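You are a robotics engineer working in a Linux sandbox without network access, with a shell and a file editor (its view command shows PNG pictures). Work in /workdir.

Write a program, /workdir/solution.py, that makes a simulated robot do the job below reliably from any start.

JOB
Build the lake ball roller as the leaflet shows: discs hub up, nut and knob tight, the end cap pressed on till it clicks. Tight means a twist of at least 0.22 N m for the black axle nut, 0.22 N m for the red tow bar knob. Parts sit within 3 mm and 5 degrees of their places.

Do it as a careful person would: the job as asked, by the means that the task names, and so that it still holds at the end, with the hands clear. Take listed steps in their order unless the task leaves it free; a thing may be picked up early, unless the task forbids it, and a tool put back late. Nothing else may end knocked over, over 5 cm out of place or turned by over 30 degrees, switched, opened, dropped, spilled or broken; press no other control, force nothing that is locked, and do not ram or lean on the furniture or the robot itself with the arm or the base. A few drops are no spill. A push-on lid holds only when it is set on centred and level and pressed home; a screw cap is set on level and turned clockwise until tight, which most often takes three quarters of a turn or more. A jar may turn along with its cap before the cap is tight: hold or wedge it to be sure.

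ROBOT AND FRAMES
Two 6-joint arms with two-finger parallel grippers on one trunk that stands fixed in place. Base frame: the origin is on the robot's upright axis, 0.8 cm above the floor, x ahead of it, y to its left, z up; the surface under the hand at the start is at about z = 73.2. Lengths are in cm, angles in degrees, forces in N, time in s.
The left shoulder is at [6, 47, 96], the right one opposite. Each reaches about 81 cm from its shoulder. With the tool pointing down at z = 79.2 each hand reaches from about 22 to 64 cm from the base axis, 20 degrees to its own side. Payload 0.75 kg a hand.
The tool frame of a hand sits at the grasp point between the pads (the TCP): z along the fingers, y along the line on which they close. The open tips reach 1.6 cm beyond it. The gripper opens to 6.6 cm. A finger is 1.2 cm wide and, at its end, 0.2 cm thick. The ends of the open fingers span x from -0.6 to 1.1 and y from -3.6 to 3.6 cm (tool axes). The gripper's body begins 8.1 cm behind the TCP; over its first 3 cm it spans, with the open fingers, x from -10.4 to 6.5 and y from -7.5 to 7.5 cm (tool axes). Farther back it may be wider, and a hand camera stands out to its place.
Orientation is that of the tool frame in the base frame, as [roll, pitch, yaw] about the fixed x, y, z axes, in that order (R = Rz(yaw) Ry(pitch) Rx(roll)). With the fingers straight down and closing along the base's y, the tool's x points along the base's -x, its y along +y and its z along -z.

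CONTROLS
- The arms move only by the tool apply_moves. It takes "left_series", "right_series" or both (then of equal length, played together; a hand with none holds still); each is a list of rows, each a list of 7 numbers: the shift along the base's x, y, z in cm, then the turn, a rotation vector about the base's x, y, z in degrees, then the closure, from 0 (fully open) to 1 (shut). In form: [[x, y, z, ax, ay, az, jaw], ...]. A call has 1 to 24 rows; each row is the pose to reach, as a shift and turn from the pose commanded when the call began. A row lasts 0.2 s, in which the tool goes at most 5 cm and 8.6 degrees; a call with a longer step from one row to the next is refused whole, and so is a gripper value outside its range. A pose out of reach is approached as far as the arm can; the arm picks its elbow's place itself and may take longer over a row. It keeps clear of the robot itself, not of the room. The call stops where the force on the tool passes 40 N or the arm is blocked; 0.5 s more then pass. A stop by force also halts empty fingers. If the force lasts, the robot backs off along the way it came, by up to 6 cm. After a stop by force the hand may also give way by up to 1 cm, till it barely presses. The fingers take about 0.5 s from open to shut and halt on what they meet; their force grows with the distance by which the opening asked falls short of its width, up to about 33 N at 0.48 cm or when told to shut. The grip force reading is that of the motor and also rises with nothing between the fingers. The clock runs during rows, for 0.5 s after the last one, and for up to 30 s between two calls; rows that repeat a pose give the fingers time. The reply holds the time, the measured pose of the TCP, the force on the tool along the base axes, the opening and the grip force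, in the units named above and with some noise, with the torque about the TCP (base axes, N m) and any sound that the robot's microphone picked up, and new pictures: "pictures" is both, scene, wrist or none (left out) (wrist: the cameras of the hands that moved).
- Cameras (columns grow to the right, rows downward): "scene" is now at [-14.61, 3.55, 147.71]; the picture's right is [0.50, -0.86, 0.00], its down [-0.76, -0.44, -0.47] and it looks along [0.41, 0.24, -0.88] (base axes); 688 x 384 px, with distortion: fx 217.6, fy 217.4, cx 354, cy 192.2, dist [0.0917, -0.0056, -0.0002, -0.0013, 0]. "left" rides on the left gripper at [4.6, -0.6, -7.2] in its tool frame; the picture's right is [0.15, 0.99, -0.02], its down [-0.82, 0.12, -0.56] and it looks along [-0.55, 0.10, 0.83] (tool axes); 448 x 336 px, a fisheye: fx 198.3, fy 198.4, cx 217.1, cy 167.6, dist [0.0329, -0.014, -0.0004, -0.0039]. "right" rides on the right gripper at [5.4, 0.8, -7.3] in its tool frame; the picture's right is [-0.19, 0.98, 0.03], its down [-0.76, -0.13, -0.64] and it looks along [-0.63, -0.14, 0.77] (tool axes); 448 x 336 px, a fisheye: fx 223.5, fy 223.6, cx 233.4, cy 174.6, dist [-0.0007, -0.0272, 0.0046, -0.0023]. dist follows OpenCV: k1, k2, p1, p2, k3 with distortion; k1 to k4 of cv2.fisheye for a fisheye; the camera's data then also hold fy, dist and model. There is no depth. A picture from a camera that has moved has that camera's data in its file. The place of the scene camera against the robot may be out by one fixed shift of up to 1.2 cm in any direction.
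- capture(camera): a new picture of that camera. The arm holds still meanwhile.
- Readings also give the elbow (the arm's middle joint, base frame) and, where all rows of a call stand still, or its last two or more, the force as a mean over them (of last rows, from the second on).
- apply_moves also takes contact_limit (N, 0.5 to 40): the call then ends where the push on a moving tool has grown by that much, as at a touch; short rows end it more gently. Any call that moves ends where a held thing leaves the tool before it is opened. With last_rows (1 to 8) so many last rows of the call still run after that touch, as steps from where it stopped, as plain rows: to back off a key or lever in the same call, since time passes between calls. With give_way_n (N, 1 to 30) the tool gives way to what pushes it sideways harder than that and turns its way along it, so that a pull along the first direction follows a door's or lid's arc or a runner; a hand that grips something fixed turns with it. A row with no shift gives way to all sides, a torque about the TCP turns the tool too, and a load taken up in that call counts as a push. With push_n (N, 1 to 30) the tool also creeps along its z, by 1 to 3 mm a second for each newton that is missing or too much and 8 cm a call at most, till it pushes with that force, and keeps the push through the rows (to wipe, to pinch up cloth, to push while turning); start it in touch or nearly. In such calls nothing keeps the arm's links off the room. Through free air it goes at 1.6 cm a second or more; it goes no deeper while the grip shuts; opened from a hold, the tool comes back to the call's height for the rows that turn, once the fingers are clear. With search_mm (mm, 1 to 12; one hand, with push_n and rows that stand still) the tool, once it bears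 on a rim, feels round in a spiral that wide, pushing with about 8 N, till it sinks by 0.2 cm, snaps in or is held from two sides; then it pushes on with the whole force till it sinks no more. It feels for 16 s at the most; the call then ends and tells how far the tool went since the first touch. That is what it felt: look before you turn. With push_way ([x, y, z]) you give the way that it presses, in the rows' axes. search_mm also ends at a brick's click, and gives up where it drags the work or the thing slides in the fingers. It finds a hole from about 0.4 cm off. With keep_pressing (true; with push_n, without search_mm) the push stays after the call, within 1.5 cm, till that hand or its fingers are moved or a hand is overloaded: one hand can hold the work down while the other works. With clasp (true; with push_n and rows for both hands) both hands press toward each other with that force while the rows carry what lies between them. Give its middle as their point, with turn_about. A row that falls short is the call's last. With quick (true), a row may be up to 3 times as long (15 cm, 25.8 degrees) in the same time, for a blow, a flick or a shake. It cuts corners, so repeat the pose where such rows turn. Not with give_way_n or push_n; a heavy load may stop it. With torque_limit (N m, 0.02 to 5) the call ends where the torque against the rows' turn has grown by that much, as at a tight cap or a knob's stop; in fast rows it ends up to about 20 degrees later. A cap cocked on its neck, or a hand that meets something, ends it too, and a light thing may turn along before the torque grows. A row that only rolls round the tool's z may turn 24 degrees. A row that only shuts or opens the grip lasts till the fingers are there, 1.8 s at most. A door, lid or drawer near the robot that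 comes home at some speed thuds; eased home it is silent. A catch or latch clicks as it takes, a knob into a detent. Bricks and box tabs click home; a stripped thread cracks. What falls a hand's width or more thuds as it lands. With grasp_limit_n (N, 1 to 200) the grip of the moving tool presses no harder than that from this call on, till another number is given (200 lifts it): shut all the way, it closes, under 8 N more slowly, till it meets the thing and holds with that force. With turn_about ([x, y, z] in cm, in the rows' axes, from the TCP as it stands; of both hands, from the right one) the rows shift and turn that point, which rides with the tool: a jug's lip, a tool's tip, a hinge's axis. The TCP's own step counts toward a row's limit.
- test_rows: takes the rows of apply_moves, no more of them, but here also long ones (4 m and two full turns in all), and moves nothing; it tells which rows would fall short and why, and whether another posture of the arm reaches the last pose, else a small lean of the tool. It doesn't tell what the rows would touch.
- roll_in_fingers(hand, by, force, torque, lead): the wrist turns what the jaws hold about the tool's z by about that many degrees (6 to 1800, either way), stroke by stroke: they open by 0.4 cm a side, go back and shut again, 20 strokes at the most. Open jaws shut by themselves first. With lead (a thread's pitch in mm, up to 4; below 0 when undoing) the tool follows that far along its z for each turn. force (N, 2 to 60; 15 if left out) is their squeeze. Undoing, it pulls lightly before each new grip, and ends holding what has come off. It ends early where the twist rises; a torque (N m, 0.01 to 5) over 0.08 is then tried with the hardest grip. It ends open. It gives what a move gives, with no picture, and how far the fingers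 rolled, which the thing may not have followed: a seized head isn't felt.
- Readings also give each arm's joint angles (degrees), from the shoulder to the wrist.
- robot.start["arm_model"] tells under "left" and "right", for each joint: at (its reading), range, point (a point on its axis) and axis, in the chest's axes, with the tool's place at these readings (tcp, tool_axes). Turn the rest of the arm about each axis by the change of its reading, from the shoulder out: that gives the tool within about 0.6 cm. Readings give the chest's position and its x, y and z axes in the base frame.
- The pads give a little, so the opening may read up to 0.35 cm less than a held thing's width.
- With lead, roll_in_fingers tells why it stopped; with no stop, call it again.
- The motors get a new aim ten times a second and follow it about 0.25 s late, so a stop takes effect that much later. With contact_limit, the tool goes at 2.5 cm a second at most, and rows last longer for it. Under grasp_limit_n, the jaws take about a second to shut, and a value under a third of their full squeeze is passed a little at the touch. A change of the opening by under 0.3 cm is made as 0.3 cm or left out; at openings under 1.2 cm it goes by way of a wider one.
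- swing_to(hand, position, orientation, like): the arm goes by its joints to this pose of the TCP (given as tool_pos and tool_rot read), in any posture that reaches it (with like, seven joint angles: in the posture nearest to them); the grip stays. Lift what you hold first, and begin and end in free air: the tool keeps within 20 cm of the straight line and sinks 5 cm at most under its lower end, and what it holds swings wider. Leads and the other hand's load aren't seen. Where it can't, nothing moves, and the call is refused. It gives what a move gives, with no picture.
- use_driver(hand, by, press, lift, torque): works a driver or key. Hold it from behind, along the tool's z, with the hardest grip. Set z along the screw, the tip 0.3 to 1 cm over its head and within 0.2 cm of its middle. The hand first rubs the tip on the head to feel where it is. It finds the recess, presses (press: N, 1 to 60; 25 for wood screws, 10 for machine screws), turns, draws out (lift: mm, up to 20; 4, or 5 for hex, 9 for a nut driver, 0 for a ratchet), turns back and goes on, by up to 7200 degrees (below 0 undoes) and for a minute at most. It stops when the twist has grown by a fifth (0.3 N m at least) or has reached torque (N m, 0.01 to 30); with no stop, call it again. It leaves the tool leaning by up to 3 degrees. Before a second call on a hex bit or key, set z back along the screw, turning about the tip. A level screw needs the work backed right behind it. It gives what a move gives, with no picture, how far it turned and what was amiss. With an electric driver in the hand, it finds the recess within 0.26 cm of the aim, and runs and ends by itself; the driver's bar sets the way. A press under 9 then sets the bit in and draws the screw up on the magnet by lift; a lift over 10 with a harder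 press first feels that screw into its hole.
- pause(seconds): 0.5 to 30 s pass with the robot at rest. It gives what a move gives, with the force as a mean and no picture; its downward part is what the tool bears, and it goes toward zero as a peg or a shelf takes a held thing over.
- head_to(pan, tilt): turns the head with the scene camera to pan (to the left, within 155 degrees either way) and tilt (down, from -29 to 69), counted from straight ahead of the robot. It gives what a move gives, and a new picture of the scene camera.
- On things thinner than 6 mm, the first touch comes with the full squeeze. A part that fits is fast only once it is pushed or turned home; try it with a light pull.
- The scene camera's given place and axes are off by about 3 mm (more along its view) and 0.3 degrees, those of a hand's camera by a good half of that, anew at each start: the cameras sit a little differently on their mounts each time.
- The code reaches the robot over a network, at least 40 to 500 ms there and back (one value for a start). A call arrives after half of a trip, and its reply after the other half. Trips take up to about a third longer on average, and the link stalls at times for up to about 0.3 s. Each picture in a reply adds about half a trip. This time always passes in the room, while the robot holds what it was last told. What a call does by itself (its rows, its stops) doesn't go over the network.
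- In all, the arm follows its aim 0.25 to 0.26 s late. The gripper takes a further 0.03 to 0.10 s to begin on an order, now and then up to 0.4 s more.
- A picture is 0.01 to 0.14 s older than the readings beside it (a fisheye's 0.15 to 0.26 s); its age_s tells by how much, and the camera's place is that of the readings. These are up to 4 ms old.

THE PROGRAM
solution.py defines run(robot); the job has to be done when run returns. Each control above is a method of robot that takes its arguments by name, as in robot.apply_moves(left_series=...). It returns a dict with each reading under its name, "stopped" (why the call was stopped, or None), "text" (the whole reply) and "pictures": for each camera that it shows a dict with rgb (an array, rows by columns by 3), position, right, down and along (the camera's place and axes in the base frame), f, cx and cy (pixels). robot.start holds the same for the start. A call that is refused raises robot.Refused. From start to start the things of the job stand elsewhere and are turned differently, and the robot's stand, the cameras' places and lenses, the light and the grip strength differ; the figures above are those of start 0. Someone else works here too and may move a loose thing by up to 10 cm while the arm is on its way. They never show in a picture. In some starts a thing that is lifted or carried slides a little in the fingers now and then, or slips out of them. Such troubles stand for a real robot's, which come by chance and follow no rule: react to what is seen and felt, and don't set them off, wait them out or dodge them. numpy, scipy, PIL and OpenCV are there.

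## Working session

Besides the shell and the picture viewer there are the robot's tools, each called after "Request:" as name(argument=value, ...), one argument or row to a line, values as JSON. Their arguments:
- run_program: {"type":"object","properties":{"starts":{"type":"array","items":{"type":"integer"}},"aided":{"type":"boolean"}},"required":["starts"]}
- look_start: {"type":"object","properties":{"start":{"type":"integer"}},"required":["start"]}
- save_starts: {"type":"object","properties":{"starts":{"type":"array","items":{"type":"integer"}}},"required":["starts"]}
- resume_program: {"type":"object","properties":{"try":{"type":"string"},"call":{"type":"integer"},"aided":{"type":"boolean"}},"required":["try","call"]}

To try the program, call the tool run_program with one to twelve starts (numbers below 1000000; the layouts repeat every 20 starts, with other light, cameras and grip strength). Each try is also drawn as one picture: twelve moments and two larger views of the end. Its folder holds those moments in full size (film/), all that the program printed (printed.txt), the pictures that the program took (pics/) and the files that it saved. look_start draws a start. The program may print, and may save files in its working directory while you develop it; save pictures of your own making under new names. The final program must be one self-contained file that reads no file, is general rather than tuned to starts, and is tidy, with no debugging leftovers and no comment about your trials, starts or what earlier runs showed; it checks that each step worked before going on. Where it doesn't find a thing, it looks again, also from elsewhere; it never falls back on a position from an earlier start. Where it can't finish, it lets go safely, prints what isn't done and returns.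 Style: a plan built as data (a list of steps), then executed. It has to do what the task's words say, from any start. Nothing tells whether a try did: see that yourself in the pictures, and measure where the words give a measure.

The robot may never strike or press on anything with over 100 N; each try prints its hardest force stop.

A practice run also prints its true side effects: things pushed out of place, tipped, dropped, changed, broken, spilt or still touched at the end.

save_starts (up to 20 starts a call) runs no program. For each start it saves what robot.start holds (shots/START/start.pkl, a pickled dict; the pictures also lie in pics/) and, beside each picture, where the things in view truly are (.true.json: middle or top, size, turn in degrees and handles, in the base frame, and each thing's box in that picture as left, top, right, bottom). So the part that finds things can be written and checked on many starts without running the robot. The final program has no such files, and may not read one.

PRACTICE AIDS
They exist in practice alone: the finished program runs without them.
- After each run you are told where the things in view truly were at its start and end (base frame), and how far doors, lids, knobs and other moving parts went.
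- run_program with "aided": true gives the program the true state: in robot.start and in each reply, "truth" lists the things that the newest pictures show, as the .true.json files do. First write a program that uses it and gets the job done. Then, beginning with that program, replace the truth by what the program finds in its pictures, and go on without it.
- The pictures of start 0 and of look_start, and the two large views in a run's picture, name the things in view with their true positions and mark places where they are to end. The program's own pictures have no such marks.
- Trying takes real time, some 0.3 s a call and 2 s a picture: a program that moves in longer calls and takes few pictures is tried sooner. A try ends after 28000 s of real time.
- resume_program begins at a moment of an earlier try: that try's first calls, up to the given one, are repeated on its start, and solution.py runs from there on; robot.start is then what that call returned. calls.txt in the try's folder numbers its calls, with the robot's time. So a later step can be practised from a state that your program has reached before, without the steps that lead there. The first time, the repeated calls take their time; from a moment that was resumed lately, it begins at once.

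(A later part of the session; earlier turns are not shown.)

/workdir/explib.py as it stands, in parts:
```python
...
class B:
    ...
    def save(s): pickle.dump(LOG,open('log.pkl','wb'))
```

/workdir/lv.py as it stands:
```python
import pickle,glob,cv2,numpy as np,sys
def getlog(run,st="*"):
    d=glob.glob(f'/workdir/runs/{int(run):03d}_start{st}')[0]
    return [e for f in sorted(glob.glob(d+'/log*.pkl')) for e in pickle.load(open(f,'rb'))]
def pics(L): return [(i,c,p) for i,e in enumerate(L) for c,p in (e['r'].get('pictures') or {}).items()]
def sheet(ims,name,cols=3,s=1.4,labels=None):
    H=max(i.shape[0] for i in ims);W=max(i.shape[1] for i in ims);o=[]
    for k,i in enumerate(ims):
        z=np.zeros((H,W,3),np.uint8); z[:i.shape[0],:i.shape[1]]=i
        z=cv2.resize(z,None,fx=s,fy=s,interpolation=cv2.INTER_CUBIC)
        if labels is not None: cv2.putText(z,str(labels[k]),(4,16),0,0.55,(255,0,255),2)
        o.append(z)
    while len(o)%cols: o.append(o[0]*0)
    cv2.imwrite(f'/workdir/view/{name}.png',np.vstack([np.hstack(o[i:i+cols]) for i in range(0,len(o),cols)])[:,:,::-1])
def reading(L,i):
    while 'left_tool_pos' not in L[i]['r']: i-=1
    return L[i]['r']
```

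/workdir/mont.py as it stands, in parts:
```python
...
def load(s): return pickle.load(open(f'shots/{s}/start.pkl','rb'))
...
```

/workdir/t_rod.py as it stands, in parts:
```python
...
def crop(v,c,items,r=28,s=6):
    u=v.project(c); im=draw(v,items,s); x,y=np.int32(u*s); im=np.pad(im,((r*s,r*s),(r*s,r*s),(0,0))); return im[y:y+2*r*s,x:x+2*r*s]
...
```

Request:
run_program(
  starts=[200,201,202,203,204,205,206,207,208,209],
)

```text
start 200: the program ran to its end; ended at 1891 s after 631 calls; force stops 0; side effects: none; picture: runs/055_start200/film.png
truly, at the start (base frame, cm): white bush middle [32.1, 7.5, 73.8], turned -108.0 degrees; orange disc middle [60.6, 11.9, 74.0], turned -178.0 degrees; black spacer middle [46.5, 15.7, 74.5], turned 45.0 degrees; green disc middle [42.6, 46.4, 74.0], turned 113.0 degrees; black spacer middle [32.2, -23.7, 74.5], turned -16.0 degrees; green disc middle [67.6, 66.0, 74.0], turned -74.0 degrees; black spacer middle [47.9, 28.0, 74.5], turned -131.0 degrees; green disc middle [47.9, 66.4, 74.0], turned 120.0 degrees; black spacer middle [60.9, -7.1, 74.5], turned 88.0 degrees; orange disc middle [59.9, 49.7, 74.0], turned -176.0 degrees; white bush middle [41.2, -8.2, 73.8], turned -14.0 degrees; grey sleeve middle [48.2, -1.9, 79.0], turned -124.0 degrees; yellow rope bobbin middle [40.3, -13.4, 74.4], turned -43.0 degrees; grey sleeve middle [47.2, -7.4, 79.0], turned 139.0 degrees; side bar middle [38.9, 19.6, 75.2], turned -66.0 degrees; black axle nut middle [32.1, 2.7, 74.2], turned 33.0 degrees
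truly, at the end (base frame, cm): orange disc middle [54.5, 29.7, 93.3], turned 179.0 degrees; green disc middle [54.5, 29.6, 80.3], turned 38.0 degrees; green disc middle [54.5, 29.5, 89.0], turned -46.0 degrees; green disc middle [54.4, 29.6, 84.6], turned 39.0 degrees; orange disc middle [54.5, 29.6, 76.0], turned 99.0 degrees; grey sleeve middle [53.4, 20.6, 78.8], turned 7.0 degrees; yellow rope bobbin middle [53.4, 20.5, 84.7], turned 51.0 degrees; grey sleeve middle [53.4, 20.4, 90.7], turned 174.0 degrees; side bar middle [53.9, 25.0, 96.1], turned 84.0 degrees; black axle nut middle [54.5, 29.6, 97.5], turned 172.0 degrees; red tow bar knob middle [53.4, 20.5, 97.5], turned 26.0 degrees; blue end cap middle [54.5, 29.6, 99.6], turned 145.0 degrees
The roller is built.

start 201: the program ran to its end; ended at 1888 s after 651 calls; force stops 0; side effects: none; picture: runs/055_start201/film.png
truly, at the start (base frame, cm): white bush middle [38.5, 7.5, 74.2], turned 26.0 degrees; orange disc middle [40.6, 56.4, 74.4], turned -177.0 degrees; black spacer middle [34.7, -7.2, 74.9], turned 73.0 degrees; green disc middle [29.9, 35.2, 74.4], turned 31.0 degrees; black spacer middle [27.3, -4.9, 74.9], turned 151.0 degrees; green disc middle [51.1, 33.1, 74.4], turned -165.0 degrees; black spacer middle [61.3, -19.7, 74.9], turned 171.0 degrees; green disc middle [54.9, 8.2, 74.4], turned 21.0 degrees; black spacer middle [29.5, 22.2, 74.9], turned 93.0 degrees; orange disc middle [22.7, 54.8, 74.4], turned 177.0 degrees; white bush middle [36.5, 16.4, 74.2], turned -54.0 degrees; grey sleeve middle [42.3, -15.5, 79.4], turned 58.0 degrees; yellow rope bobbin middle [53.8, -4.4, 74.8], turned 149.0 degrees; grey sleeve middle [43.2, -19.0, 79.4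], turned -13.0 degrees; side bar middle [25.8, 11.2, 75.6], turned 101.0 degrees; black axle nut middle [33.1, -14.6, 74.6], turned -156.0 degrees
truly, at the end (base frame, cm): orange disc middle [42.1, 20.7, 76.4], turned 58.0 degrees; green disc middle [42.1, 20.8, 85.1], turned -160.0 degrees; black spacer middle [42.1, 20.8, 82.9], turned -96.0 degrees; green disc middle [42.0, 20.8, 89.4], turned -111.0 degrees; green disc middle [42.1, 20.8, 80.8], turned -71.0 degrees; orange disc middle [42.0, 20.8, 93.8], turned -4.0 degrees; grey sleeve middle [43.0, 11.6, 79.2], turned 148.0 degrees; yellow rope bobbin middle [43.0, 11.6, 85.2], turned -142.0 degrees; grey sleeve middle [43.1, 11.7, 91.2], turned 111.0 degrees; side bar middle [42.5, 16.1, 96.5], turned -84.0 degrees; black axle nut middle [42.1, 20.8, 97.9], turned -78.0 degrees; red tow bar knob middle [43.0, 11.6, 97.9], turned -86.0 degrees; blue end cap middle [42.1, 20.8, 100.0], turned -3.0 degrees
The roller is built.

start 202: the program ran to its end; ended at 1972 s after 614 calls; force stops 0; side effects: none; picture: runs/055_start202/film.png
truly, at the start (base frame, cm): white bush middle [45.3, 0.3, 74.7], turned 167.0 degrees; orange disc middle [29.6, 38.1, 74.9], turned -175.0 degrees; black spacer middle [52.7, -14.6, 75.4], turned -157.0 degrees; green disc middle [45.6, 55.9, 74.9], turned -26.0 degrees; black spacer middle [46.5, -8.5, 75.4], turned 117.0 degrees; green disc middle [52.9, 12.2, 74.9], turned 180.0 degrees; black spacer middle [56.2, -0.4, 75.4], turned 118.0 degrees; green disc middle [27.7, 62.3, 74.9], turned -47.0 degrees; black spacer middle [31.1, 25.6, 75.4], turned 61.0 degrees; orange disc middle [47.8, 40.1, 74.9], turned -29.0 degrees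; white bush middle [33.1, 12.9, 74.7], turned -27.0 degrees; grey sleeve middle [33.3, -13.8, 79.9], turned -70.0 degrees; yellow rope bobbin middle [35.9, -31.6, 75.3], turned 179.0 degrees; grey sleeve middle [33.1, -18.4, 79.9], turned 95.0 degrees; side bar middle [27.3, 16.3, 76.1], turned 111.0 degrees; black axle nut middle [23.3, 0.4, 75.1], turned 156.0 degrees
truly, at the end (base frame, cm): orange disc middle [43.4, 24.2, 94.3], turned -8.0 degrees; black spacer middle [43.4, 24.3, 87.8], turned 20.0 degrees; green disc middle [43.3, 24.2, 85.6], turned -109.0 degrees; black spacer middle [43.4, 24.3, 83.4], turned 159.0 degrees; green disc middle [43.3, 24.3, 81.3], turned 79.0 degrees; green disc middle [43.3, 24.3, 89.9], turned -159.0 degrees; orange disc middle [43.3, 24.3, 76.9], turned -69.0 degrees; grey sleeve middle [43.3, 15.0, 79.7], turned 15.0 degrees; yellow rope bobbin middle [43.3, 15.1, 85.7], turned -6.0 degrees; grey sleeve middle [43.4, 15.1, 91.7], turned 146.0 degrees; side bar middle [43.3, 19.6, 97.0], turned -89.0 degrees; black axle nut middle [43.3, 24.3, 98.4], turned -70.0 degrees; red tow bar knob middle [43.4, 15.1, 98.4], turned -30.0 degrees; blue end cap middle [43.3, 24.3, 100.5], turned 138.0 degrees
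The roller is built.

start 203: the program ran to its end; ended at 2229 s after 657 calls; force stops 0; side effects: none; picture: runs/055_start203/film.png
truly, at the start (base frame, cm): white bush middle [33.4, -25.9, 75.2], turned -152.0 degrees; orange disc middle [56.5, 62.3, 75.5], turned 131.0 degrees; black spacer middle [30.1, 30.2, 76.0], turned -143.0 degrees; green disc middle [60.4, 47.1, 75.5], turned 172.0 degrees; black spacer middle [25.1, -13.5, 76.0], turned 160.0 degrees; green disc middle [66.9, 18.2, 75.5], turned 79.0 degrees; black spacer middle [25.6, -1.3, 76.0], turned -80.0 degrees; green disc middle [42.8, 69.9, 75.5], turned -88.0 degrees; black spacer middle [29.5, -22.8, 76.0], turned -22.0 degrees; orange disc middle [42.0, 50.0, 75.5], turned -10.0 degrees; white bush middle [46.2, 7.4, 75.2], turned 104.0 degrees; grey sleeve middle [39.3, -3.8, 80.4], turned -89.0 degrees; yellow rope bobbin middle [46.7, -8.7, 75.8], turned -42.0 degrees; grey sleeve middle [39.0, -7.5, 80.4], turned 27.0 degrees; side bar middle [36.2, 31.0, 76.6], turned 80.0 degrees; black axle nut middle [56.6, 18.5, 75.7], turned 140.0 degrees
truly, at the end (base frame, cm): white bush middle [49.1, 32.1, 96.3], turned 56.0 degrees; orange disc middle [49.1, 32.0, 77.5], turned 74.0 degrees; green disc middle [49.2, 32.1, 90.5], turned -130.0 degrees; black spacer middle [49.2, 32.2, 84.0], turned -61.0 degrees; green disc middle [49.1, 32.1, 81.8], turned 77.0 degrees; black spacer middle [49.1, 32.2, 79.6], turned 50.0 degrees; green disc middle [49.1, 32.2, 86.1], turned 168.0 degrees; orange disc middle [49.2, 32.1, 94.8], turned -168.0 degrees; grey sleeve middle [48.3, 23.0, 80.2], turned 50.0 degrees; yellow rope bobbin middle [48.3, 22.9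, 86.2], turned 149.0 degrees; grey sleeve middle [48.3, 23.0, 92.2], turned 106.0 degrees; side bar middle [48.8, 27.5, 97.5], turned -95.0 degrees; black axle nut middle [49.1, 32.1, 99.0], turned 178.0 degrees; red tow bar knob middle [48.4, 22.9, 99.0], turned -81.0 degrees; blue end cap middle [49.1, 32.1, 101.1], turned -76.0 degrees
The roller is built.

start 204: the program ran to its end; ended at 2337 s after 833 calls; force stops 0; side effects: none; picture: runs/055_start204/film.png
truly, at the start (base frame, cm): white bush middle [41.8, -27.6, 74.9], turned -149.0 degrees; orange disc middle [51.3, 67.9, 75.1], turned 13.0 degrees; black spacer middle [55.0, -12.7, 75.6], turned 82.0 degrees; green disc middle [69.2, 61.6, 75.1], turned -103.0 degrees; black spacer middle [51.5, 31.5, 75.6], turned -93.0 degrees; green disc middle [54.8, 41.6, 75.1], turned 171.0 degrees; black spacer middle [57.6, 2.4, 75.6], turned -9.0 degrees; green disc middle [71.0, -17.4, 75.1], turned -55.0 degrees; black spacer middle [39.4, 9.8, 75.6], turned 118.0 degrees; orange disc middle [70.7, 37.5, 75.1], turned 159.0 degrees; white bush middle [51.3, 14.0, 74.9], turned 14.0 degrees; grey sleeve middle [48.9, -2.7, 80.1], turned 160.0 degrees; yellow rope bobbin middle [40.3, -7.4, 75.5], turned 136.0 degrees; grey sleeve middle [46.6, -10.1, 80.1], turned -47.0 degrees; side bar middle [44.5, 26.3, 76.3], turned 82.0 degrees; black axle nut middle [51.8, -32.4, 75.3], turned -162.0 degrees
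truly, at the end (base frame, cm): orange disc middle [60.6, 23.9, 94.4], turned -92.0 degrees; green disc middle [60.6, 23.9, 81.4], turned -148.0 degrees; green disc middle [60.6, 23.9, 85.8], turned -72.0 degrees; green disc middle [60.6, 24.0, 90.1], turned -87.0 degrees; orange disc middle [60.6, 24.0, 77.1], turned 134.0 degrees; grey sleeve middle [59.7, 14.9, 79.9], turned 161.0 degrees; yellow rope bobbin middle [59.6, 14.9, 85.9], turned -133.0 degrees; grey sleeve middle [59.6, 14.9, 91.9], turned -28.0 degrees; side bar middle [60.1, 19.5, 97.2], turned 85.0 degrees; black axle nut middle [60.6, 24.0, 98.6], turned 174.0 degrees; red tow bar knob middle [59.6, 14.8, 98.6], turned -26.0 degrees; blue end cap middle [60.6, 24.0, 100.7], turned 126.0 degrees
thread grey sleeve (tow bar): the grey sleeve has shifted in the fingers
The roller is built.

start 205: the program ran to its end; ended at 2334 s after 769 calls; force stops 0; side effects: none; picture: runs/055_start205/film.png
truly, at the start (base frame, cm): white bush middle [37.5, 19.5, 74.0], turned -57.0 degrees; orange disc middle [68.9, -16.0, 74.2], turned -96.0 degrees; black spacer middle [27.0, 30.1, 74.7], turned -64.0 degrees; green disc middle [37.5, 28.3, 74.2], turned -83.0 degrees; black spacer middle [30.5, -9.6, 74.7], turned -123.0 degrees; green disc middle [46.1, 45.5, 74.2], turned 65.0 degrees; black spacer middle [46.2, -30.5, 74.7], turned -90.0 degrees; green disc middle [32.5, 46.0, 74.2], turned 112.0 degrees; black spacer middle [45.4, -5.2, 74.7], turned 28.0 degrees; orange disc middle [57.9, 19.9, 74.2], turned -171.0 degrees; grey sleeve middle [50.9, -30.6, 79.2], turned -55.0 degrees; yellow rope bobbin middle [42.3, -8.7, 74.6], turned 32.0 degrees; grey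 sleeve middle [54.2, -34.3, 79.2], turned -139.0 degrees; side bar middle [29.2, 14.2, 75.4], turned -88.0 degrees; black axle nut middle [34.2, -37.8, 74.4], turned 95.0 degrees; red tow bar knob middle [41.3, -3.8, 74.4], turned 17.0 degrees
truly, at the end (base frame, cm): orange disc middle [49.0, 12.7, 93.5], turned 105.0 degrees; green disc middle [48.9, 12.7, 80.5], turned 178.0 degrees; green disc middle [48.9, 12.6, 84.9], turned -17.0 degrees; black spacer middle [49.0, 12.7, 87.0], turned 176.0 degrees; green disc middle [49.0, 12.6, 89.2], turned 0.0 degrees; black spacer middle [48.9, 12.6, 91.4], turned 154.0 degrees; orange disc middle [48.9, 12.7, 76.2], turned 148.0 degrees; grey sleeve middle [50.0, 3.5, 79.0], turned 13.0 degrees; yellow rope bobbin middle [49.9, 3.5, 85.0], turned 100.0 degrees; grey sleeve middle [50.1, 3.5, 91.0], turned 15.0 degrees; side bar middle [49.5, 8.0, 96.3], turned 97.0 degrees; black axle nut middle [48.9, 12.7, 97.7], turned -146.0 degrees; red tow bar knob middle [50.0, 3.5, 97.7], turned 15.0 degrees; blue end cap middle [48.9, 12.7, 99.8], turned -87.0 degrees
The roller is built.

start 206: the program ran to its end; ended at 1762 s after 614 calls; force stops 0; side effects: none; picture: runs/055_start206/film.png
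truly, at the start (base frame, cm): white bush middle [31.7, -3.6, 75.3], turned 70.0 degrees; orange disc middle [46.4, 64.1, 75.5], turned -36.0 degrees; black spacer middle [38.4, 22.6, 76.0], turned 130.0 degrees; green disc middle [29.8, 44.2, 75.5], turned 100.0 degrees; black spacer middle [30.0, -12.6, 76.0], turned 119.0 degrees; green disc middle [55.3, 15.8, 75.5], turned -154.0 degrees; black spacer middle [23.4, 17.3, 76.0], turned 0.0 degrees; green disc middle [24.5, 69.1, 75.5], turned -9.0 degrees; black spacer middle [59.0, -5.5, 76.0], turned -155.0 degrees; orange disc middle [54.7, 30.7, 75.5], turned -7.0 degrees; white bush middle [38.1, 11.9, 75.3], turned 177.0 degrees; grey sleeve middle [46.9, -2.3, 80.5], turned 12.0 degrees; yellow rope bobbin middle [31.8, 2.3, 75.9], turned 56.0 degrees; grey sleeve middle [44.7, -9.7, 80.5], turned -144.0 degrees; side bar middle [30.3, 27.7, 76.7], turned 89.0 degrees; black axle nut middle [30.9, -18.6, 75.7], turned 110.0 degrees
truly, at the end (base frame, cm): orange disc middle [41.8, 32.6, 77.5], turned -106.0 degrees; green disc middle [41.8, 32.5, 81.8], turned -60.0 degrees; green disc middle [41.8, 32.5, 86.2], turned -168.0 degrees; green disc middle [41.9, 32.6, 90.5], turned -160.0 degrees; orange disc middle [41.8, 32.6, 94.8], turned 154.0 degrees; grey sleeve middle [42.5, 23.4, 80.3], turned 74.0 degrees; yellow rope bobbin middle [42.5, 23.4, 86.3], turned -138.0 degrees; grey sleeve middle [42.6, 23.3, 92.3], turned -19.0 degrees; side bar middle [42.2, 27.9, 97.6], turned -86.0 degrees; black axle nut middle [41.8, 32.5, 99.0], turned -60.0 degrees; red tow bar knob middle [42.6, 23.4, 99.0], turned -143.0 degrees; blue end cap middle [41.8, 32.5, 101.1], turned 23.0 degrees
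The roller is built.

start 207: the program ran to its end; ended at 1806 s after 622 calls; force stops 0; side effects: none; picture: runs/055_start207/film.png
truly, at the start (base frame, cm): white bush middle [29.8, 7.4, 75.1], turned 20.0 degrees; orange disc middle [55.0, 74.3, 75.4], turned -85.0 degrees; black spacer middle [65.7, -6.8, 75.9], turned 68.0 degrees; green disc middle [51.8, 57.3, 75.4], turned -173.0 degrees; black spacer middle [37.1, -1.3, 75.9], turned -2.0 degrees; green disc middle [53.0, 14.0, 75.4], turned 21.0 degrees; black spacer middle [25.5, 17.4, 75.9], turned 103.0 degrees; green disc middle [37.0, 78.8, 75.4], turned -92.0 degrees; black spacer middle [55.8, 28.9, 75.9], turned 85.0 degrees; orange disc middle [36.5, 58.1, 75.4], turned 3.0 degrees; white bush middle [36.9, -6.8, 75.1], turned -100.0 degrees; grey sleeve middle [44.6, -0.1, 80.3], turned 13.0 degrees; yellow rope bobbin middle [33.5, 21.6, 75.7], turned 95.0 degrees; grey sleeve middle [45.8, -5.8, 80.3], turned 171.0 degrees; side bar middle [30.4, 38.6, 76.5], turned -147.0 degrees; black axle nut middle [27.2, -14.3, 75.6], turned -145.0 degrees
truly, at the end (base frame, cm): orange disc middle [47.9, 38.8, 94.7], turned -142.0 degrees; green disc middle [47.9, 38.7, 90.3], turned 69.0 degrees; green disc middle [47.9, 38.8, 86.0], turned -20.0 degrees; green disc middle [47.9, 38.7, 81.7], turned -47.0 degrees; orange disc middle [47.9, 38.7, 77.4], turned 174.0 degrees; white bush middle [47.9, 38.8, 96.1], turned -45.0 degrees; grey sleeve middle [47.4, 29.5, 80.1], turned 43.0 degrees; yellow rope bobbin middle [47.4, 29.6, 86.1], turned 84.0 degrees; grey sleeve middle [47.4, 29.6, 92.1], turned -108.0 degrees; side bar middle [47.7, 34.1, 97.4],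 turned -94.0 degrees; black axle nut middle [47.9, 38.7, 98.9], turned 7.0 degrees; red tow bar knob middle [47.4, 29.5, 98.9], turned 50.0 degrees; blue end cap middle [47.9, 38.7, 100.9], turned 129.0 degrees; bar rest middle [28.7, 39.7, 75.3], turned -117.0 degrees
thread green disc (axle): the green disc slipped out of the fingers
The roller is built.

start 208: the program ran to its end; ended at 2138 s after 710 calls; force stops 1, the hardest at 50 N; side effects: none; picture: runs/055_start208/film.png
truly, at the start (base frame, cm): white bush middle [33.8, 3.3, 73.9], turned -75.0 degrees; orange disc middle [41.1, 61.4, 74.1], turned -37.0 degrees; black spacer middle [45.8, -10.9, 74.6], turned 14.0 degrees; green disc middle [54.9, 27.2, 74.1], turned -152.0 degrees; black spacer middle [35.9, 12.5, 74.6], turned 136.0 degrees; green disc middle [56.3, -8.7, 74.1], turned -172.0 degrees; black spacer middle [24.7, -10.8, 74.6], turned 90.0 degrees; green disc middle [25.1, 54.5, 74.1], turned 6.0 degrees; black spacer middle [37.7, -0.8, 74.6], turned -160.0 degrees; orange disc middle [27.4, 42.2, 74.1], turned -71.0 degrees; white bush middle [52.1, -23.1, 73.9], turned -146.0 degrees; grey sleeve middle [42.2, -16.1, 79.1], turned 128.0 degrees; yellow rope bobbin middle [47.4, -24.6, 74.5], turned -149.0 degrees; grey sleeve middle [41.0, -19.8, 79.1], turned 2.0 degrees; side bar middle [27.3, 20.8, 75.3], turned 145.0 degrees; black axle nut middle [36.1, 22.2, 74.3], turned -89.0 degrees
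truly, at the end (base frame, cm): orange disc middle [43.2, 24.9, 93.4], turned -127.0 degrees; green disc middle [43.1, 24.8, 84.7], turned -134.0 degrees; green disc middle [43.2, 24.8, 89.1], turned 127.0 degrees; green disc middle [43.2, 24.8, 80.4], turned -150.0 degrees; orange disc middle [43.1, 24.8, 76.1], turned 175.0 degrees; grey sleeve middle [43.5, 15.6, 78.9], turned -113.0 degrees; yellow rope bobbin middle [43.5, 15.5, 84.8], turned 75.0 degrees; grey sleeve middle [43.6, 15.5, 90.8], turned 106.0 degrees; side bar middle [43.4, 20.1, 96.2], turned -87.0 degrees; black axle nut middle [43.2, 24.8, 97.6], turned -128.0 degrees; red tow bar knob middle [43.6, 15.6, 97.6], turned 93.0 degrees; blue end cap middle [43.2, 24.8, 99.7], turned -65.0 degrees
screw on black axle nut (axle): the black axle nut has shifted in the fingers
The roller is built.

start 209: the program ran to its end; ended at 1845 s after 656 calls; force stops 0; side effects: none; picture: runs/055_start209/film.png
truly, at the start (base frame, cm): white bush middle [55.5, 19.1, 74.0], turned -59.0 degrees; orange disc middle [50.1, 67.3, 74.2], turned 94.0 degrees; black spacer middle [25.8, 9.0, 74.7], turned -96.0 degrees; green disc middle [62.1, 28.4, 74.2], turned -79.0 degrees; black spacer middle [30.0, -19.8, 74.7], turned 153.0 degrees; green disc middle [55.6, 5.9, 74.2], turned 58.0 degrees; black spacer middle [24.3, -16.9, 74.7], turned 54.0 degrees; green disc middle [47.5, 52.9, 74.2], turned 166.0 degrees; black spacer middle [60.2, -18.4, 74.7], turned 84.0 degrees; orange disc middle [34.4, 52.7, 74.2], turned -78.0 degrees; white bush middle [39.5, 34.4, 74.0], turned 74.0 degrees; grey sleeve middle [32.4, -4.4, 79.2], turned -64.0 degrees; yellow rope bobbin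 middle [38.2, 12.0, 74.6], turned -152.0 degrees; grey sleeve middle [30.7, -10.5, 79.2], turned 66.0 degrees; side bar middle [28.6, 34.9, 75.4], turned -87.0 degrees; black axle nut middle [30.3, 17.2, 74.4], turned 20.0 degrees
truly, at the end (base frame, cm): orange disc middle [46.3, 30.4, 93.5], turned 27.0 degrees; black spacer middle [46.5, 30.4, 78.4], turned 45.0 degrees; green disc middle [46.4, 30.5, 89.2], turned 9.0 degrees; green disc middle [46.4, 30.4, 84.9], turned 68.0 degrees; green disc middle [46.4, 30.4, 80.5], turned 62.0 degrees; orange disc middle [46.4, 30.4, 76.2], turned -164.0 degrees; grey sleeve middle [46.1, 21.3, 79.0], turned 98.0 degrees; yellow rope bobbin middle [46.1, 21.2, 85.0], turned -146.0 degrees; grey sleeve middle [46.0, 21.3, 91.0], turned -146.0 degrees; side bar middle [46.3, 25.8, 96.3], turned 88.0 degrees; black axle nut middle [46.4, 30.4, 97.7], turned -60.0 degrees; red tow bar knob middle [46.1, 21.2, 97.7], turned 102.0 degrees; blue end cap middle [46.4, 30.4, 99.8], turned -7.0 degrees
The roller is built.
```

```bash
cd /workdir; ls runs/055_start207 runs/055_start207/film; ls runs/055_start207/pics | grep scene | grep png | head -80; grep -l "bar rest" -r shots/*/pics/*.true.json 2>/dev/null | head -5; ls shots | head -30; cat t_pic.py
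```

```text
runs/055_start207:
calls.txt
film
film.png
pics
printed.txt
solution.py

runs/055_start207/film:
00_0s.png
01_45s.png
02_100s.png
03_168s.png
04_274s.png
05_428s.png
06_661s.png
07_863s.png
08_1063s.png
09_1245s.png
10_1537s.png
11_1806s.png
000_scene.png
008_scene.png
123_scene.png
0
1
10
1000
1001
1002
1003
1004
1005
1006
1007
1008
1009
1010
1011
1012
1013
1014
1015
1016
1017
1018
1019
1020
1021
1022
1023
1024
1025
1026
# t_pic.py RUN START CALL... : the pictures at or just before these calls
import sys,os
from lv import *
import numpy as np, cv2
ims=[]
args=sys.argv[1:]
groups=' '.join(args).split('+')
for g in groups:
    run,s,*calls=map(int,g.split()); L=getlog(run,s); P=pics(L)
    for c in calls:
        i,cam,p=[x for x in P if x[0]<=c][-1]
        im=cv2.resize(np.array(p['rgb']),(448,336)); cv2.putText(im,f'{s}:{i}',(4,16),0,0.55,(255,255,0),2); ims.append(im)
n=min(3,len(ims)); ims+=[ims[0]*0]*(-len(ims)%n)
if os.path.exists('view/a.png'): os.remove('view/a.png')
cv2.imwrite('view/a.png',np.vstack([np.hstack(ims[i:i+n]) for i in range(0,len(ims),n)])[...,::-1])
```

View /workdir/runs/055_start207/film.png

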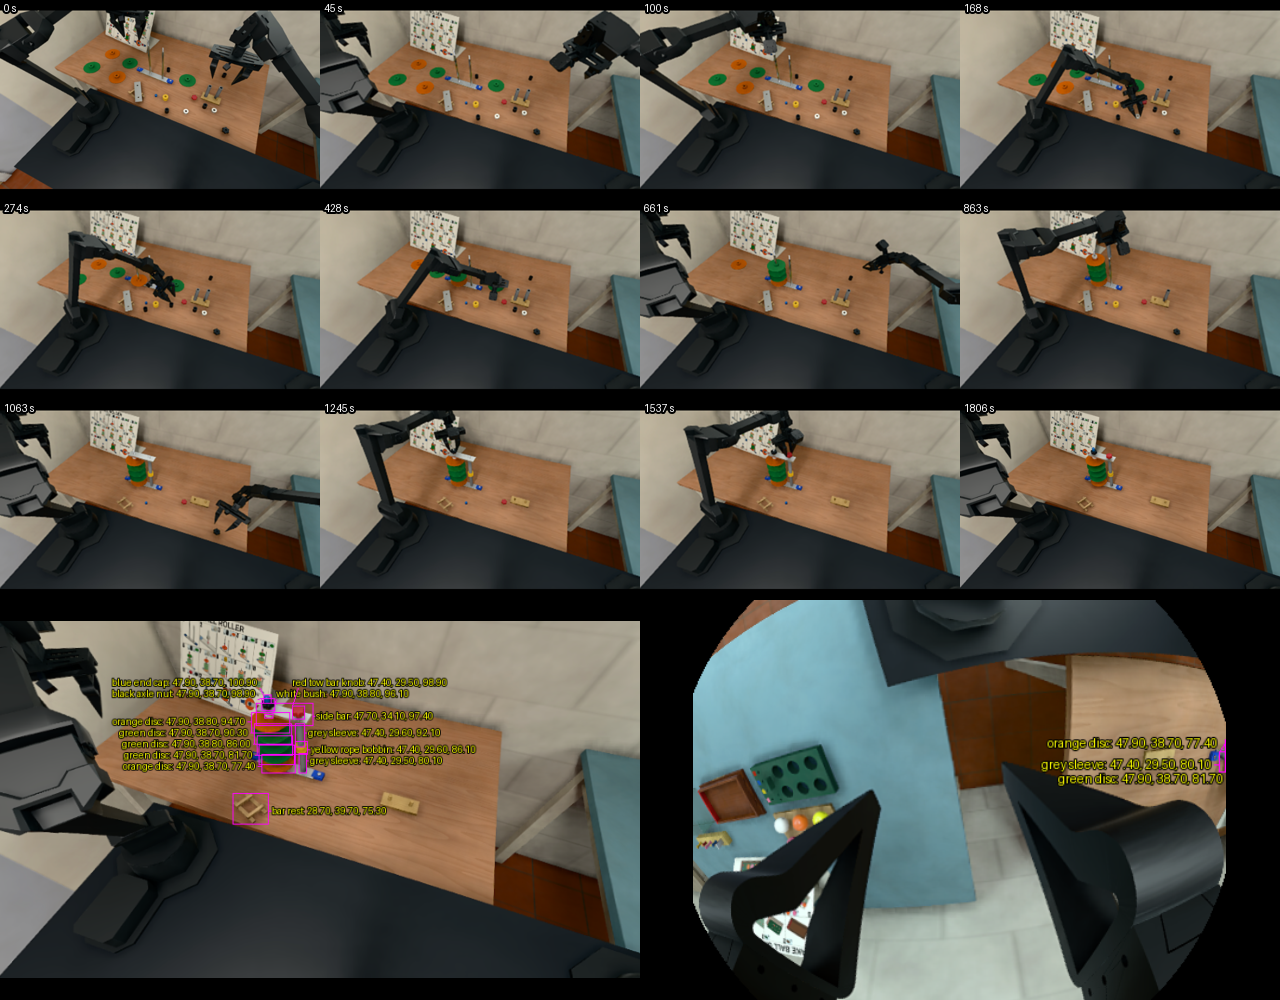

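```bash
cd /workdir && ls shots/1007 shots/1007/pics; grep -l "rest" -r shots --include=*.true.json | head; python3 - <<'E'
import json,glob,collections
c=collections.Counter()
for f in glob.glob('shots/*/**/*.true.json',recursive=True):
    d=json.load(open(f))
    L=d if isinstance(d,list) else d.get('things',d)
    for t in L:
        n=t['name'] if isinstance(t,dict) else t
        c[n]+=1
        if 'rest' in n: print(f,t)
print(c)
E
python3 -c "
from PIL import Image
print(Image.open('runs/055_start207/film/01_45s.png').size)"; ls runs/055_start207/pics | grep png | tr '\n' ' '
```

```text
shots/1007:
pics
start.pkl

shots/1007/pics:
000_left.json
000_left.png
000_left.true.json
000_right.json
000_right.png
000_right.true.json
000_scene.json
000_scene.png
000_scene.true.json
Counter({'black spacer': 2160, 'green disc': 1620, 'orange disc': 1080, 'grey sleeve': 1080, 'white bush': 1077, 'yellow rope bobbin': 540, 'side bar': 540, 'black axle nut': 540, 'red tow bar knob': 3})
(640, 400)
000_left.png 000_right.png 000_scene.png 008_scene.png 009_right.png 011_right.png 015_right.png 017_right.png 022_left.png 024_left.png 026_left.png 028_left.png 030_left.png 035_left.png 036_left.png 038_left.png 039_left.png 046_left.png 048_left.png 055_left.png 058_left.png 060_left.png 064_left.png 068_left.png 073_left.png 074_left.png 077_left.png 079_left.png 083_left.png 089_left.png 098_left.png 100_left.png 102_left.png 103_left.png 106_left.png 111_left.png 114_left.png 118_left.png 120_left.png 123_scene.png 125_left.png 127_left.png 132_left.png 135_left.png 142_left.png 143_left.png 146_left.png 148_left.png 151_left.png 155_left.png 159_left.png 160_left.png 161_left.png 164_left.png 168_left.png 170_left.png 173_left.png 175_left.png 179_left.png 184_left.png 189_left.png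 193_left.png 194_left.png 196_left.png 199_left.png 202_left.png 207_left.png 208_left.png 210_left.png 212_left.png 216_left.png 219_left.png 228_left.png 229_left.png 233_right.png 236_right.png 241_right.png 244_right.png 249_right.png 261_left.png 264_left.png 268_left.png 271_left.png 274_left.png 282_left.png 283_left.png 285_left.png 287_left.png 290_left.png 293_left.png 301_left.png 302_left.png 304_left.png 306_left.png 309_left.png 312_left.png 319_left.png 320_left.png 321_left.png 322_left.png 325_left.png 327_left.png 332_left.png 334_left.png 340_left.png 341_left.png 342_left.png 344_left.png 346_left.png 350_left.png 354_left.png 355_left.png 356_left.png 358_left.png 360_left.png 362_left.png 365_left.png 372_left.png 373_left.png 376_left.png 378_left.png 380_left.png 383_left.png 387_left.png 388_left.png 391_left.png 392_left.png 394_left.png 397_left.png 398_left.png 402_right.png 405_right.png 407_right.png 414_left.png 416_left.png 419_left.png 426_left.png 430_left.png 433_left.png 437_left.png 441_left.png 444_left.png 449_left.png 450_left.png 540_left.png 541_left.png 544_left.png 546_left.png 550_left.png 556_left.png 559_left.png 564_left.png 565_left.png 652_left.png 653_left.png 655_left.png 660_left.png 663_left.png 669_left.png 670_left.png 682_left.png 
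```

```bash
cd /workdir && python3 - <<'E'
from PIL import Image, ImageDraw
import glob
fs=sorted(glob.glob('runs/055_start207/film/*.png'))
W=Image.new('RGB',(4*320,3*320))
for i,f in enumerate(fs):
    im=Image.open(f).convert('RGB')
    c=im.crop((215,160,295,240)).resize((320,320),Image.BICUBIC)
    ImageDraw.Draw(c).text((4,4),f.split('/')[-1],fill=(255,255,0))
    W.paste(c,((i%4)*320,(i//4)*320))
W.save('view/rest207.png')
E
```

```text
(no output)
```

View /workdir/view/rest207.png

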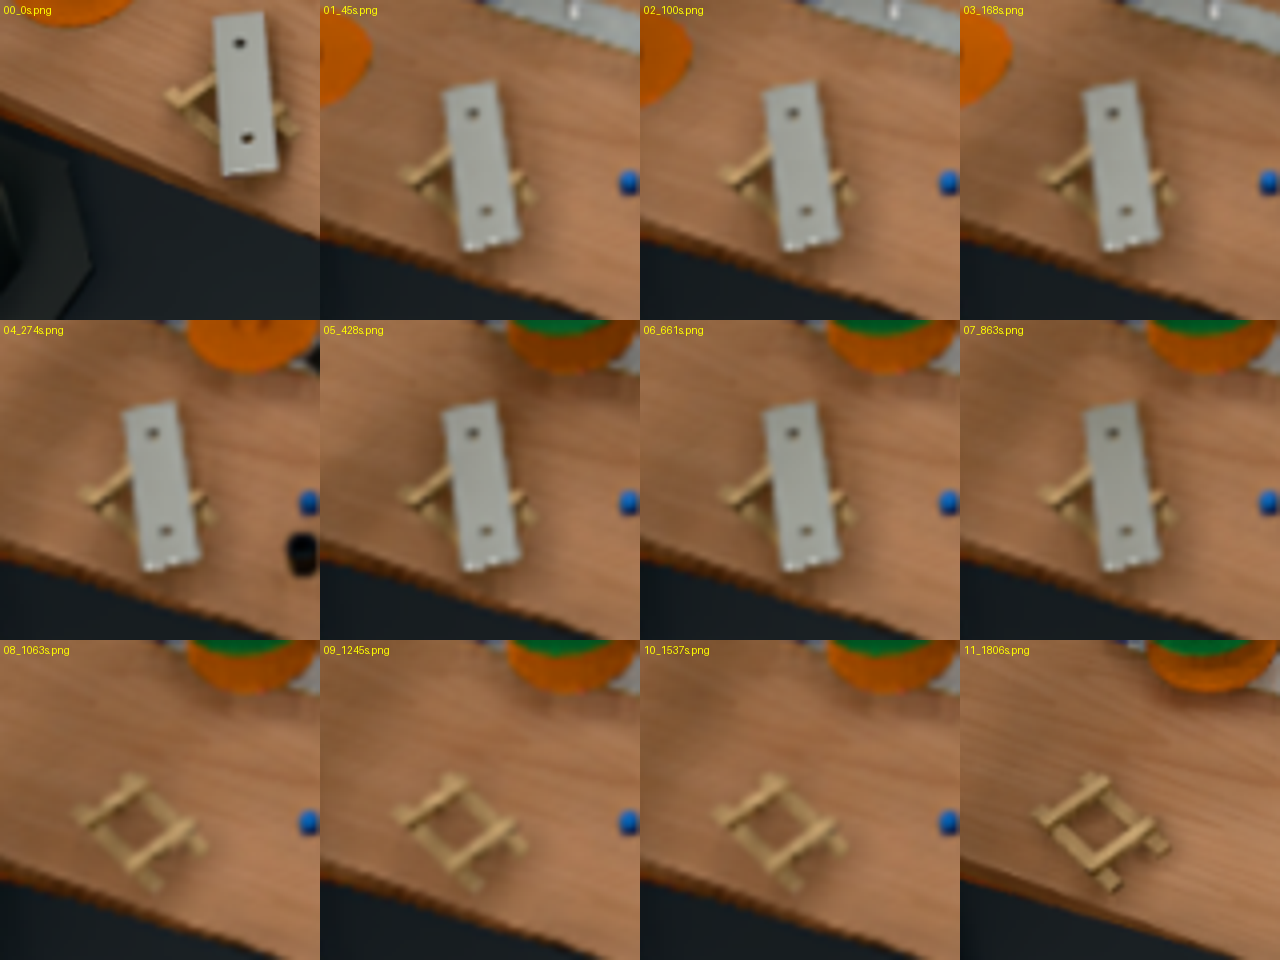

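```bash
cd /workdir && head -5 runs/055_start208/calls.txt | cut -c1-300; echo ...; grep -n -i -E "stop|click|thud|crack" runs/055_start208/calls.txt | cut -c1-260 | head -40; for s in 200 201 202 203 204 205 206 207 208 209; do echo $s clicks $(grep -ci click runs/055_start$s/calls.txt) thuds $(grep -ci thud runs/055_start$s/calls.txt) cracks $(grep -ci crack runs/055_start$s/calls.txt) torque $(grep -ci "torque grew" runs/055_start$s/calls.txt); done; cmp solution.py runs/055_start209/solution.py && echo same
```

```text
1 0.8 s swing_to
2 1.6 s swing_to
3 7.1 s apply_moves
4 8.8 s apply_moves
5 14.2 s apply_moves
...
200 clicks 0 thuds 0 cracks 0 torque 0
201 clicks 0 thuds 0 cracks 0 torque 0
202 clicks 0 thuds 0 cracks 0 torque 0
203 clicks 0 thuds 0 cracks 0 torque 0
204 clicks 0 thuds 0 cracks 0 torque 0
205 clicks 0 thuds 0 cracks 0 torque 0
206 clicks 0 thuds 0 cracks 0 torque 0
207 clicks 0 thuds 0 cracks 0 torque 0
208 clicks 0 thuds 0 cracks 0 torque 0
209 clicks 0 thuds 0 cracks 0 torque 0
same
```

```bash
cd /workdir && grep -n -i -E "trial|start [0-9]|earlier run|debug|TODO|print\(" solution.py; grep -n -i -E "click|TIGHT|twist" solution.py | cut -c1-150; sed -n '/^def build_plan/,$p' solution.py | head -150; tail -90 src/g_plan.py | head -5
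```

```text
2011:                print(f'{step}: {obstacle}')
2023:                print(f'Stopped because {obstacle}. Not done: {undone or step}')
2025:        print('The roller is built.')
882:        def tightness(posture):
888:            better = min(allowed, key=tightness, default=q)
889:            if not 0.04 < tightness(better) < tightness(q):
966:        self.way_out = None     # pose to go straight back to from a tight place
988:    def twist(self):
994:    def clicked(self):
995:        return 'click' in self.heard or 'snap' in self.heard
1496:        twist = wrap(heading(seen[:, 0]) + skew - grasp.azimuth, kind.period) if kind.period else 0
1497:        if abs(twist) > 10 or gap(seen[:, 3], planned[:, 3]) > 0.8:
1500:        return pose_of([*seen[:2, 3], self.map.table + thing.rest], seen[:3, :3]), grasp.azimuth + twist
1871:        """Sets a nut or knob level on its thread and turns it tight."""
1881:        self.tighten(rod)
1905:    def tighten(self, rod):
1906:        """Turns a nut or knob down, stroke by stroke, until it has resisted well beyond the twist asked for."""
1924:                raise Trouble(f'the {kind.name} does not get tight')
1931:                    firm = (firm + 1 + (hand.twist > 0.55)) * (hand.twist > 0.3)
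1956:        if not hand.clicked:
1972:                if stopped or hand.clicked:
1976:            if hand.clicked:
1978:        raise Trouble(f'the {kind.name} does not click')

# ---------------------------------------------------------------------------------------------
# The leaflet's steps
# ---------------------------------------------------------------------------------------------
```

```bash
cd /workdir && python3 - <<'E'
from PIL import Image, ImageDraw
import glob, numpy as np
W=Image.new('RGB',(5*280,2*400))
for i,s in enumerate(range(200,210)):
    f=sorted(glob.glob(f'runs/055_start{s}/film/*.png'))[-1]
    im=Image.open(f).convert('RGB'); a=np.array(im).astype(int)
    g=(a[...,1]>a[...,0]+25)&(a[...,1]>a[...,2]+20); g[:,520:]=0
    ys,xs=np.nonzero(g); x,y=int(np.median(xs)),int(np.median(ys))
    c=im.crop((x-40,y-80,x+58,y+60)).resize((280,400),Image.BICUBIC)
    ImageDraw.Draw(c).text((4,4),str(s),fill=(255,255,0))
    W.paste(c,((i%5)*280,(i//5)*400))
W.save('view/ends055.png')
E
sed -n 1905,1935p solution.py; sed -n 1980,2058p solution.py
```

```text
    def tighten(self, rod):
        """Turns a nut or knob down, stroke by stroke, until it has resisted well beyond the twist asked for."""
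        hand, kind, firm = self.left, rod.stack[-1][0], 0

        def pose_at(azimuth, lean):
            return pose_of(self.on_rod(rod, rod.stack[-1][1] + 1.5), leaning(azimuth, lean)) @ pose_of(-rod.pad)

        def turn(a, b, step, **options):
            azimuths = np.linspace(a, b, 2 + int(abs(a - b) / step))[1:]
            return hand.follow([hand.posture(pose_at(azimuth, lean)) for azimuth in azimuths], **options)

        lean, start, end = self.stroke(rod, pose_at)
        begin, hand.jaw = start - (start - rod.flats) % 60, 1 - 4.8 / hand.OPEN
        self.go(hand, shifted(pose_at(begin, lean), 4 * UP))
        hand.way_out = hand.pose
        hand.slide(pose_at(begin, lean), 1.0)
        while firm < 4:
            hand.grip(0)
            if abs(hand.width - kind.span) > 0.6 or rod.turns > 3 * THREAD / PITCH:
                raise Trouble(f'the {kind.name} does not get tight')
            azimuth, wary = begin, firm > 0
            while firm < 4 and azimuth > end + 2:
                target = max(azimuth - 5, end) if wary else end
                stopped = turn(azimuth, target, 6, learn=False, hold=2, **({} if wary else {'torque_limit': 0.3}))
                azimuth = target + wrap(hand.azimuth - target) if stopped and not wary else target
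                if not stopped:
                    firm = (firm + 1 + (hand.twist > 0.55)) * (hand.twist > 0.3)
                wary = bool(stopped) or firm > 0
            rod.turns, begin = rod.turns + (begin - azimuth) / 360, start
            rod.stack[-1] = kind, BAR_TOP + max(THREAD - PITCH * rod.turns, 0) * (firm < 4)
            rod.flats, hand.way_out = hand.azimuth, shifted(pose_at(azimuth, lean), 4 * UP)
    def free_hands(self):
        """Takes both hands out of where they are and puts down what they hold."""
        for hand in (self.left, self.right):
            if hand.jaw == 1 and not hand.load:
                hand.grip(hand.width + 1.8)
            hand.withdraw()
            if hand.lost:
                kind, hand.lost = hand.lost, None
                self.upset.add(kind.name)
                hand.grip(opening(kind), hold=8, picture=True)
                self.take_in(hand.view())
            if hand.load:
                self.strike_off()
                self.put_down(hand)
        self.park(self.right)

    def stand_clear(self):
        self.park(self.left)

    def attempt(self, step):
        """Tries a step several times. Returns what stood in its way at last, or None."""
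        arguments = (step.kind, self.rods[step.rod]) if step.kind else ()
        self.placed = obstacle = None
        for _ in range(self.TRIES):
            try:
                if obstacle:
                    self.free_hands()
                step.action(self, *arguments)
                return None
            except (Trouble, self.robot.Refused, ValueError, cv2.error) as trouble:
                obstacle = str(trouble)
                print(f'{step}: {obstacle}')
                for rod in self.rods.values():
                    rod.sighted = False
        return obstacle

    def carry_out(self, plan):
        for index, step in enumerate(plan):
            obstacle = self.attempt(step)
            if obstacle:
                self.attempt(Step(Job.free_hands))
                self.attempt(Step(Job.stand_clear))
                undone = '; '.join(str(each) for each in plan[index:] if each.kind)
                print(f'Stopped because {obstacle}. Not done: {undone or step}')
                return
        print('The roller is built.')


# ---------------------------------------------------------------------------------------------
# The leaflet's steps
# ---------------------------------------------------------------------------------------------

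@dataclass(frozen=True)
class Step:
    action: Callable
    kind: Kind = None
    rod: str = None

    def __str__(self):
        name = self.action.__name__.replace('_', ' ')
        return f'{name} {self.kind.name} ({self.rod})' if self.kind else name


AXLE_STACK = (BUSH, ORANGE, SPACER, GREEN, SPACER, GREEN, SPACER, GREEN, SPACER, ORANGE, BUSH)
TOW_BAR_STACK = (SLEEVE, BOBBIN, SLEEVE)
PLAN = [
    Step(Job.survey),
    *[step for kind in AXLE_STACK for step in (Step(Job.make_room), Step(Job.thread, kind, 'axle'))],
    *[Step(Job.thread, kind, 'tow bar') for kind in TOW_BAR_STACK],
    Step(Job.bridge, BAR, 'axle'),
    Step(Job.screw_on, NUT, 'axle'),
    Step(Job.screw_on, KNOB, 'tow bar'),
    Step(Job.press_on, CAP, 'axle'),
    Step(Job.stand_clear),
]


def run(robot):
    Job(robot).carry_out(PLAN)
```

View /workdir/view/ends055.png

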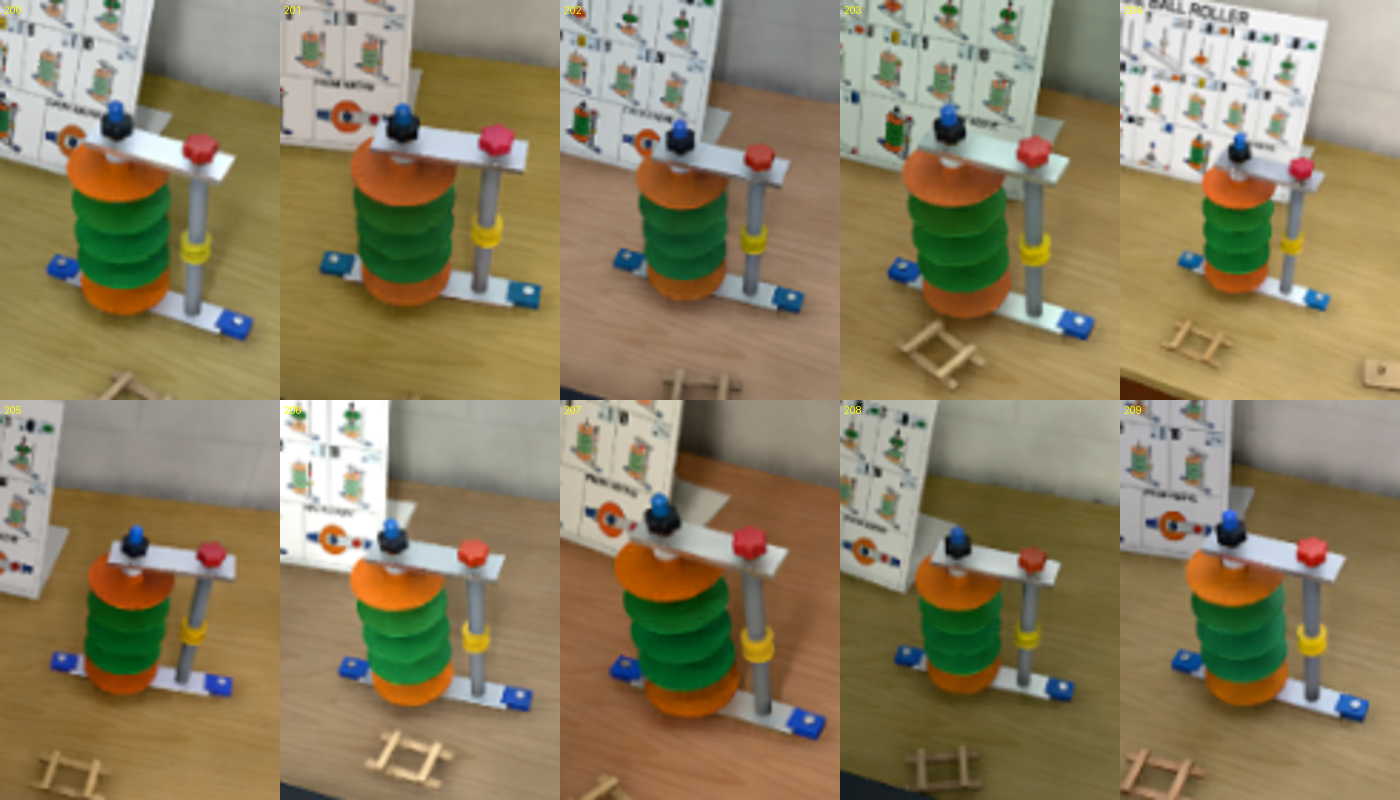

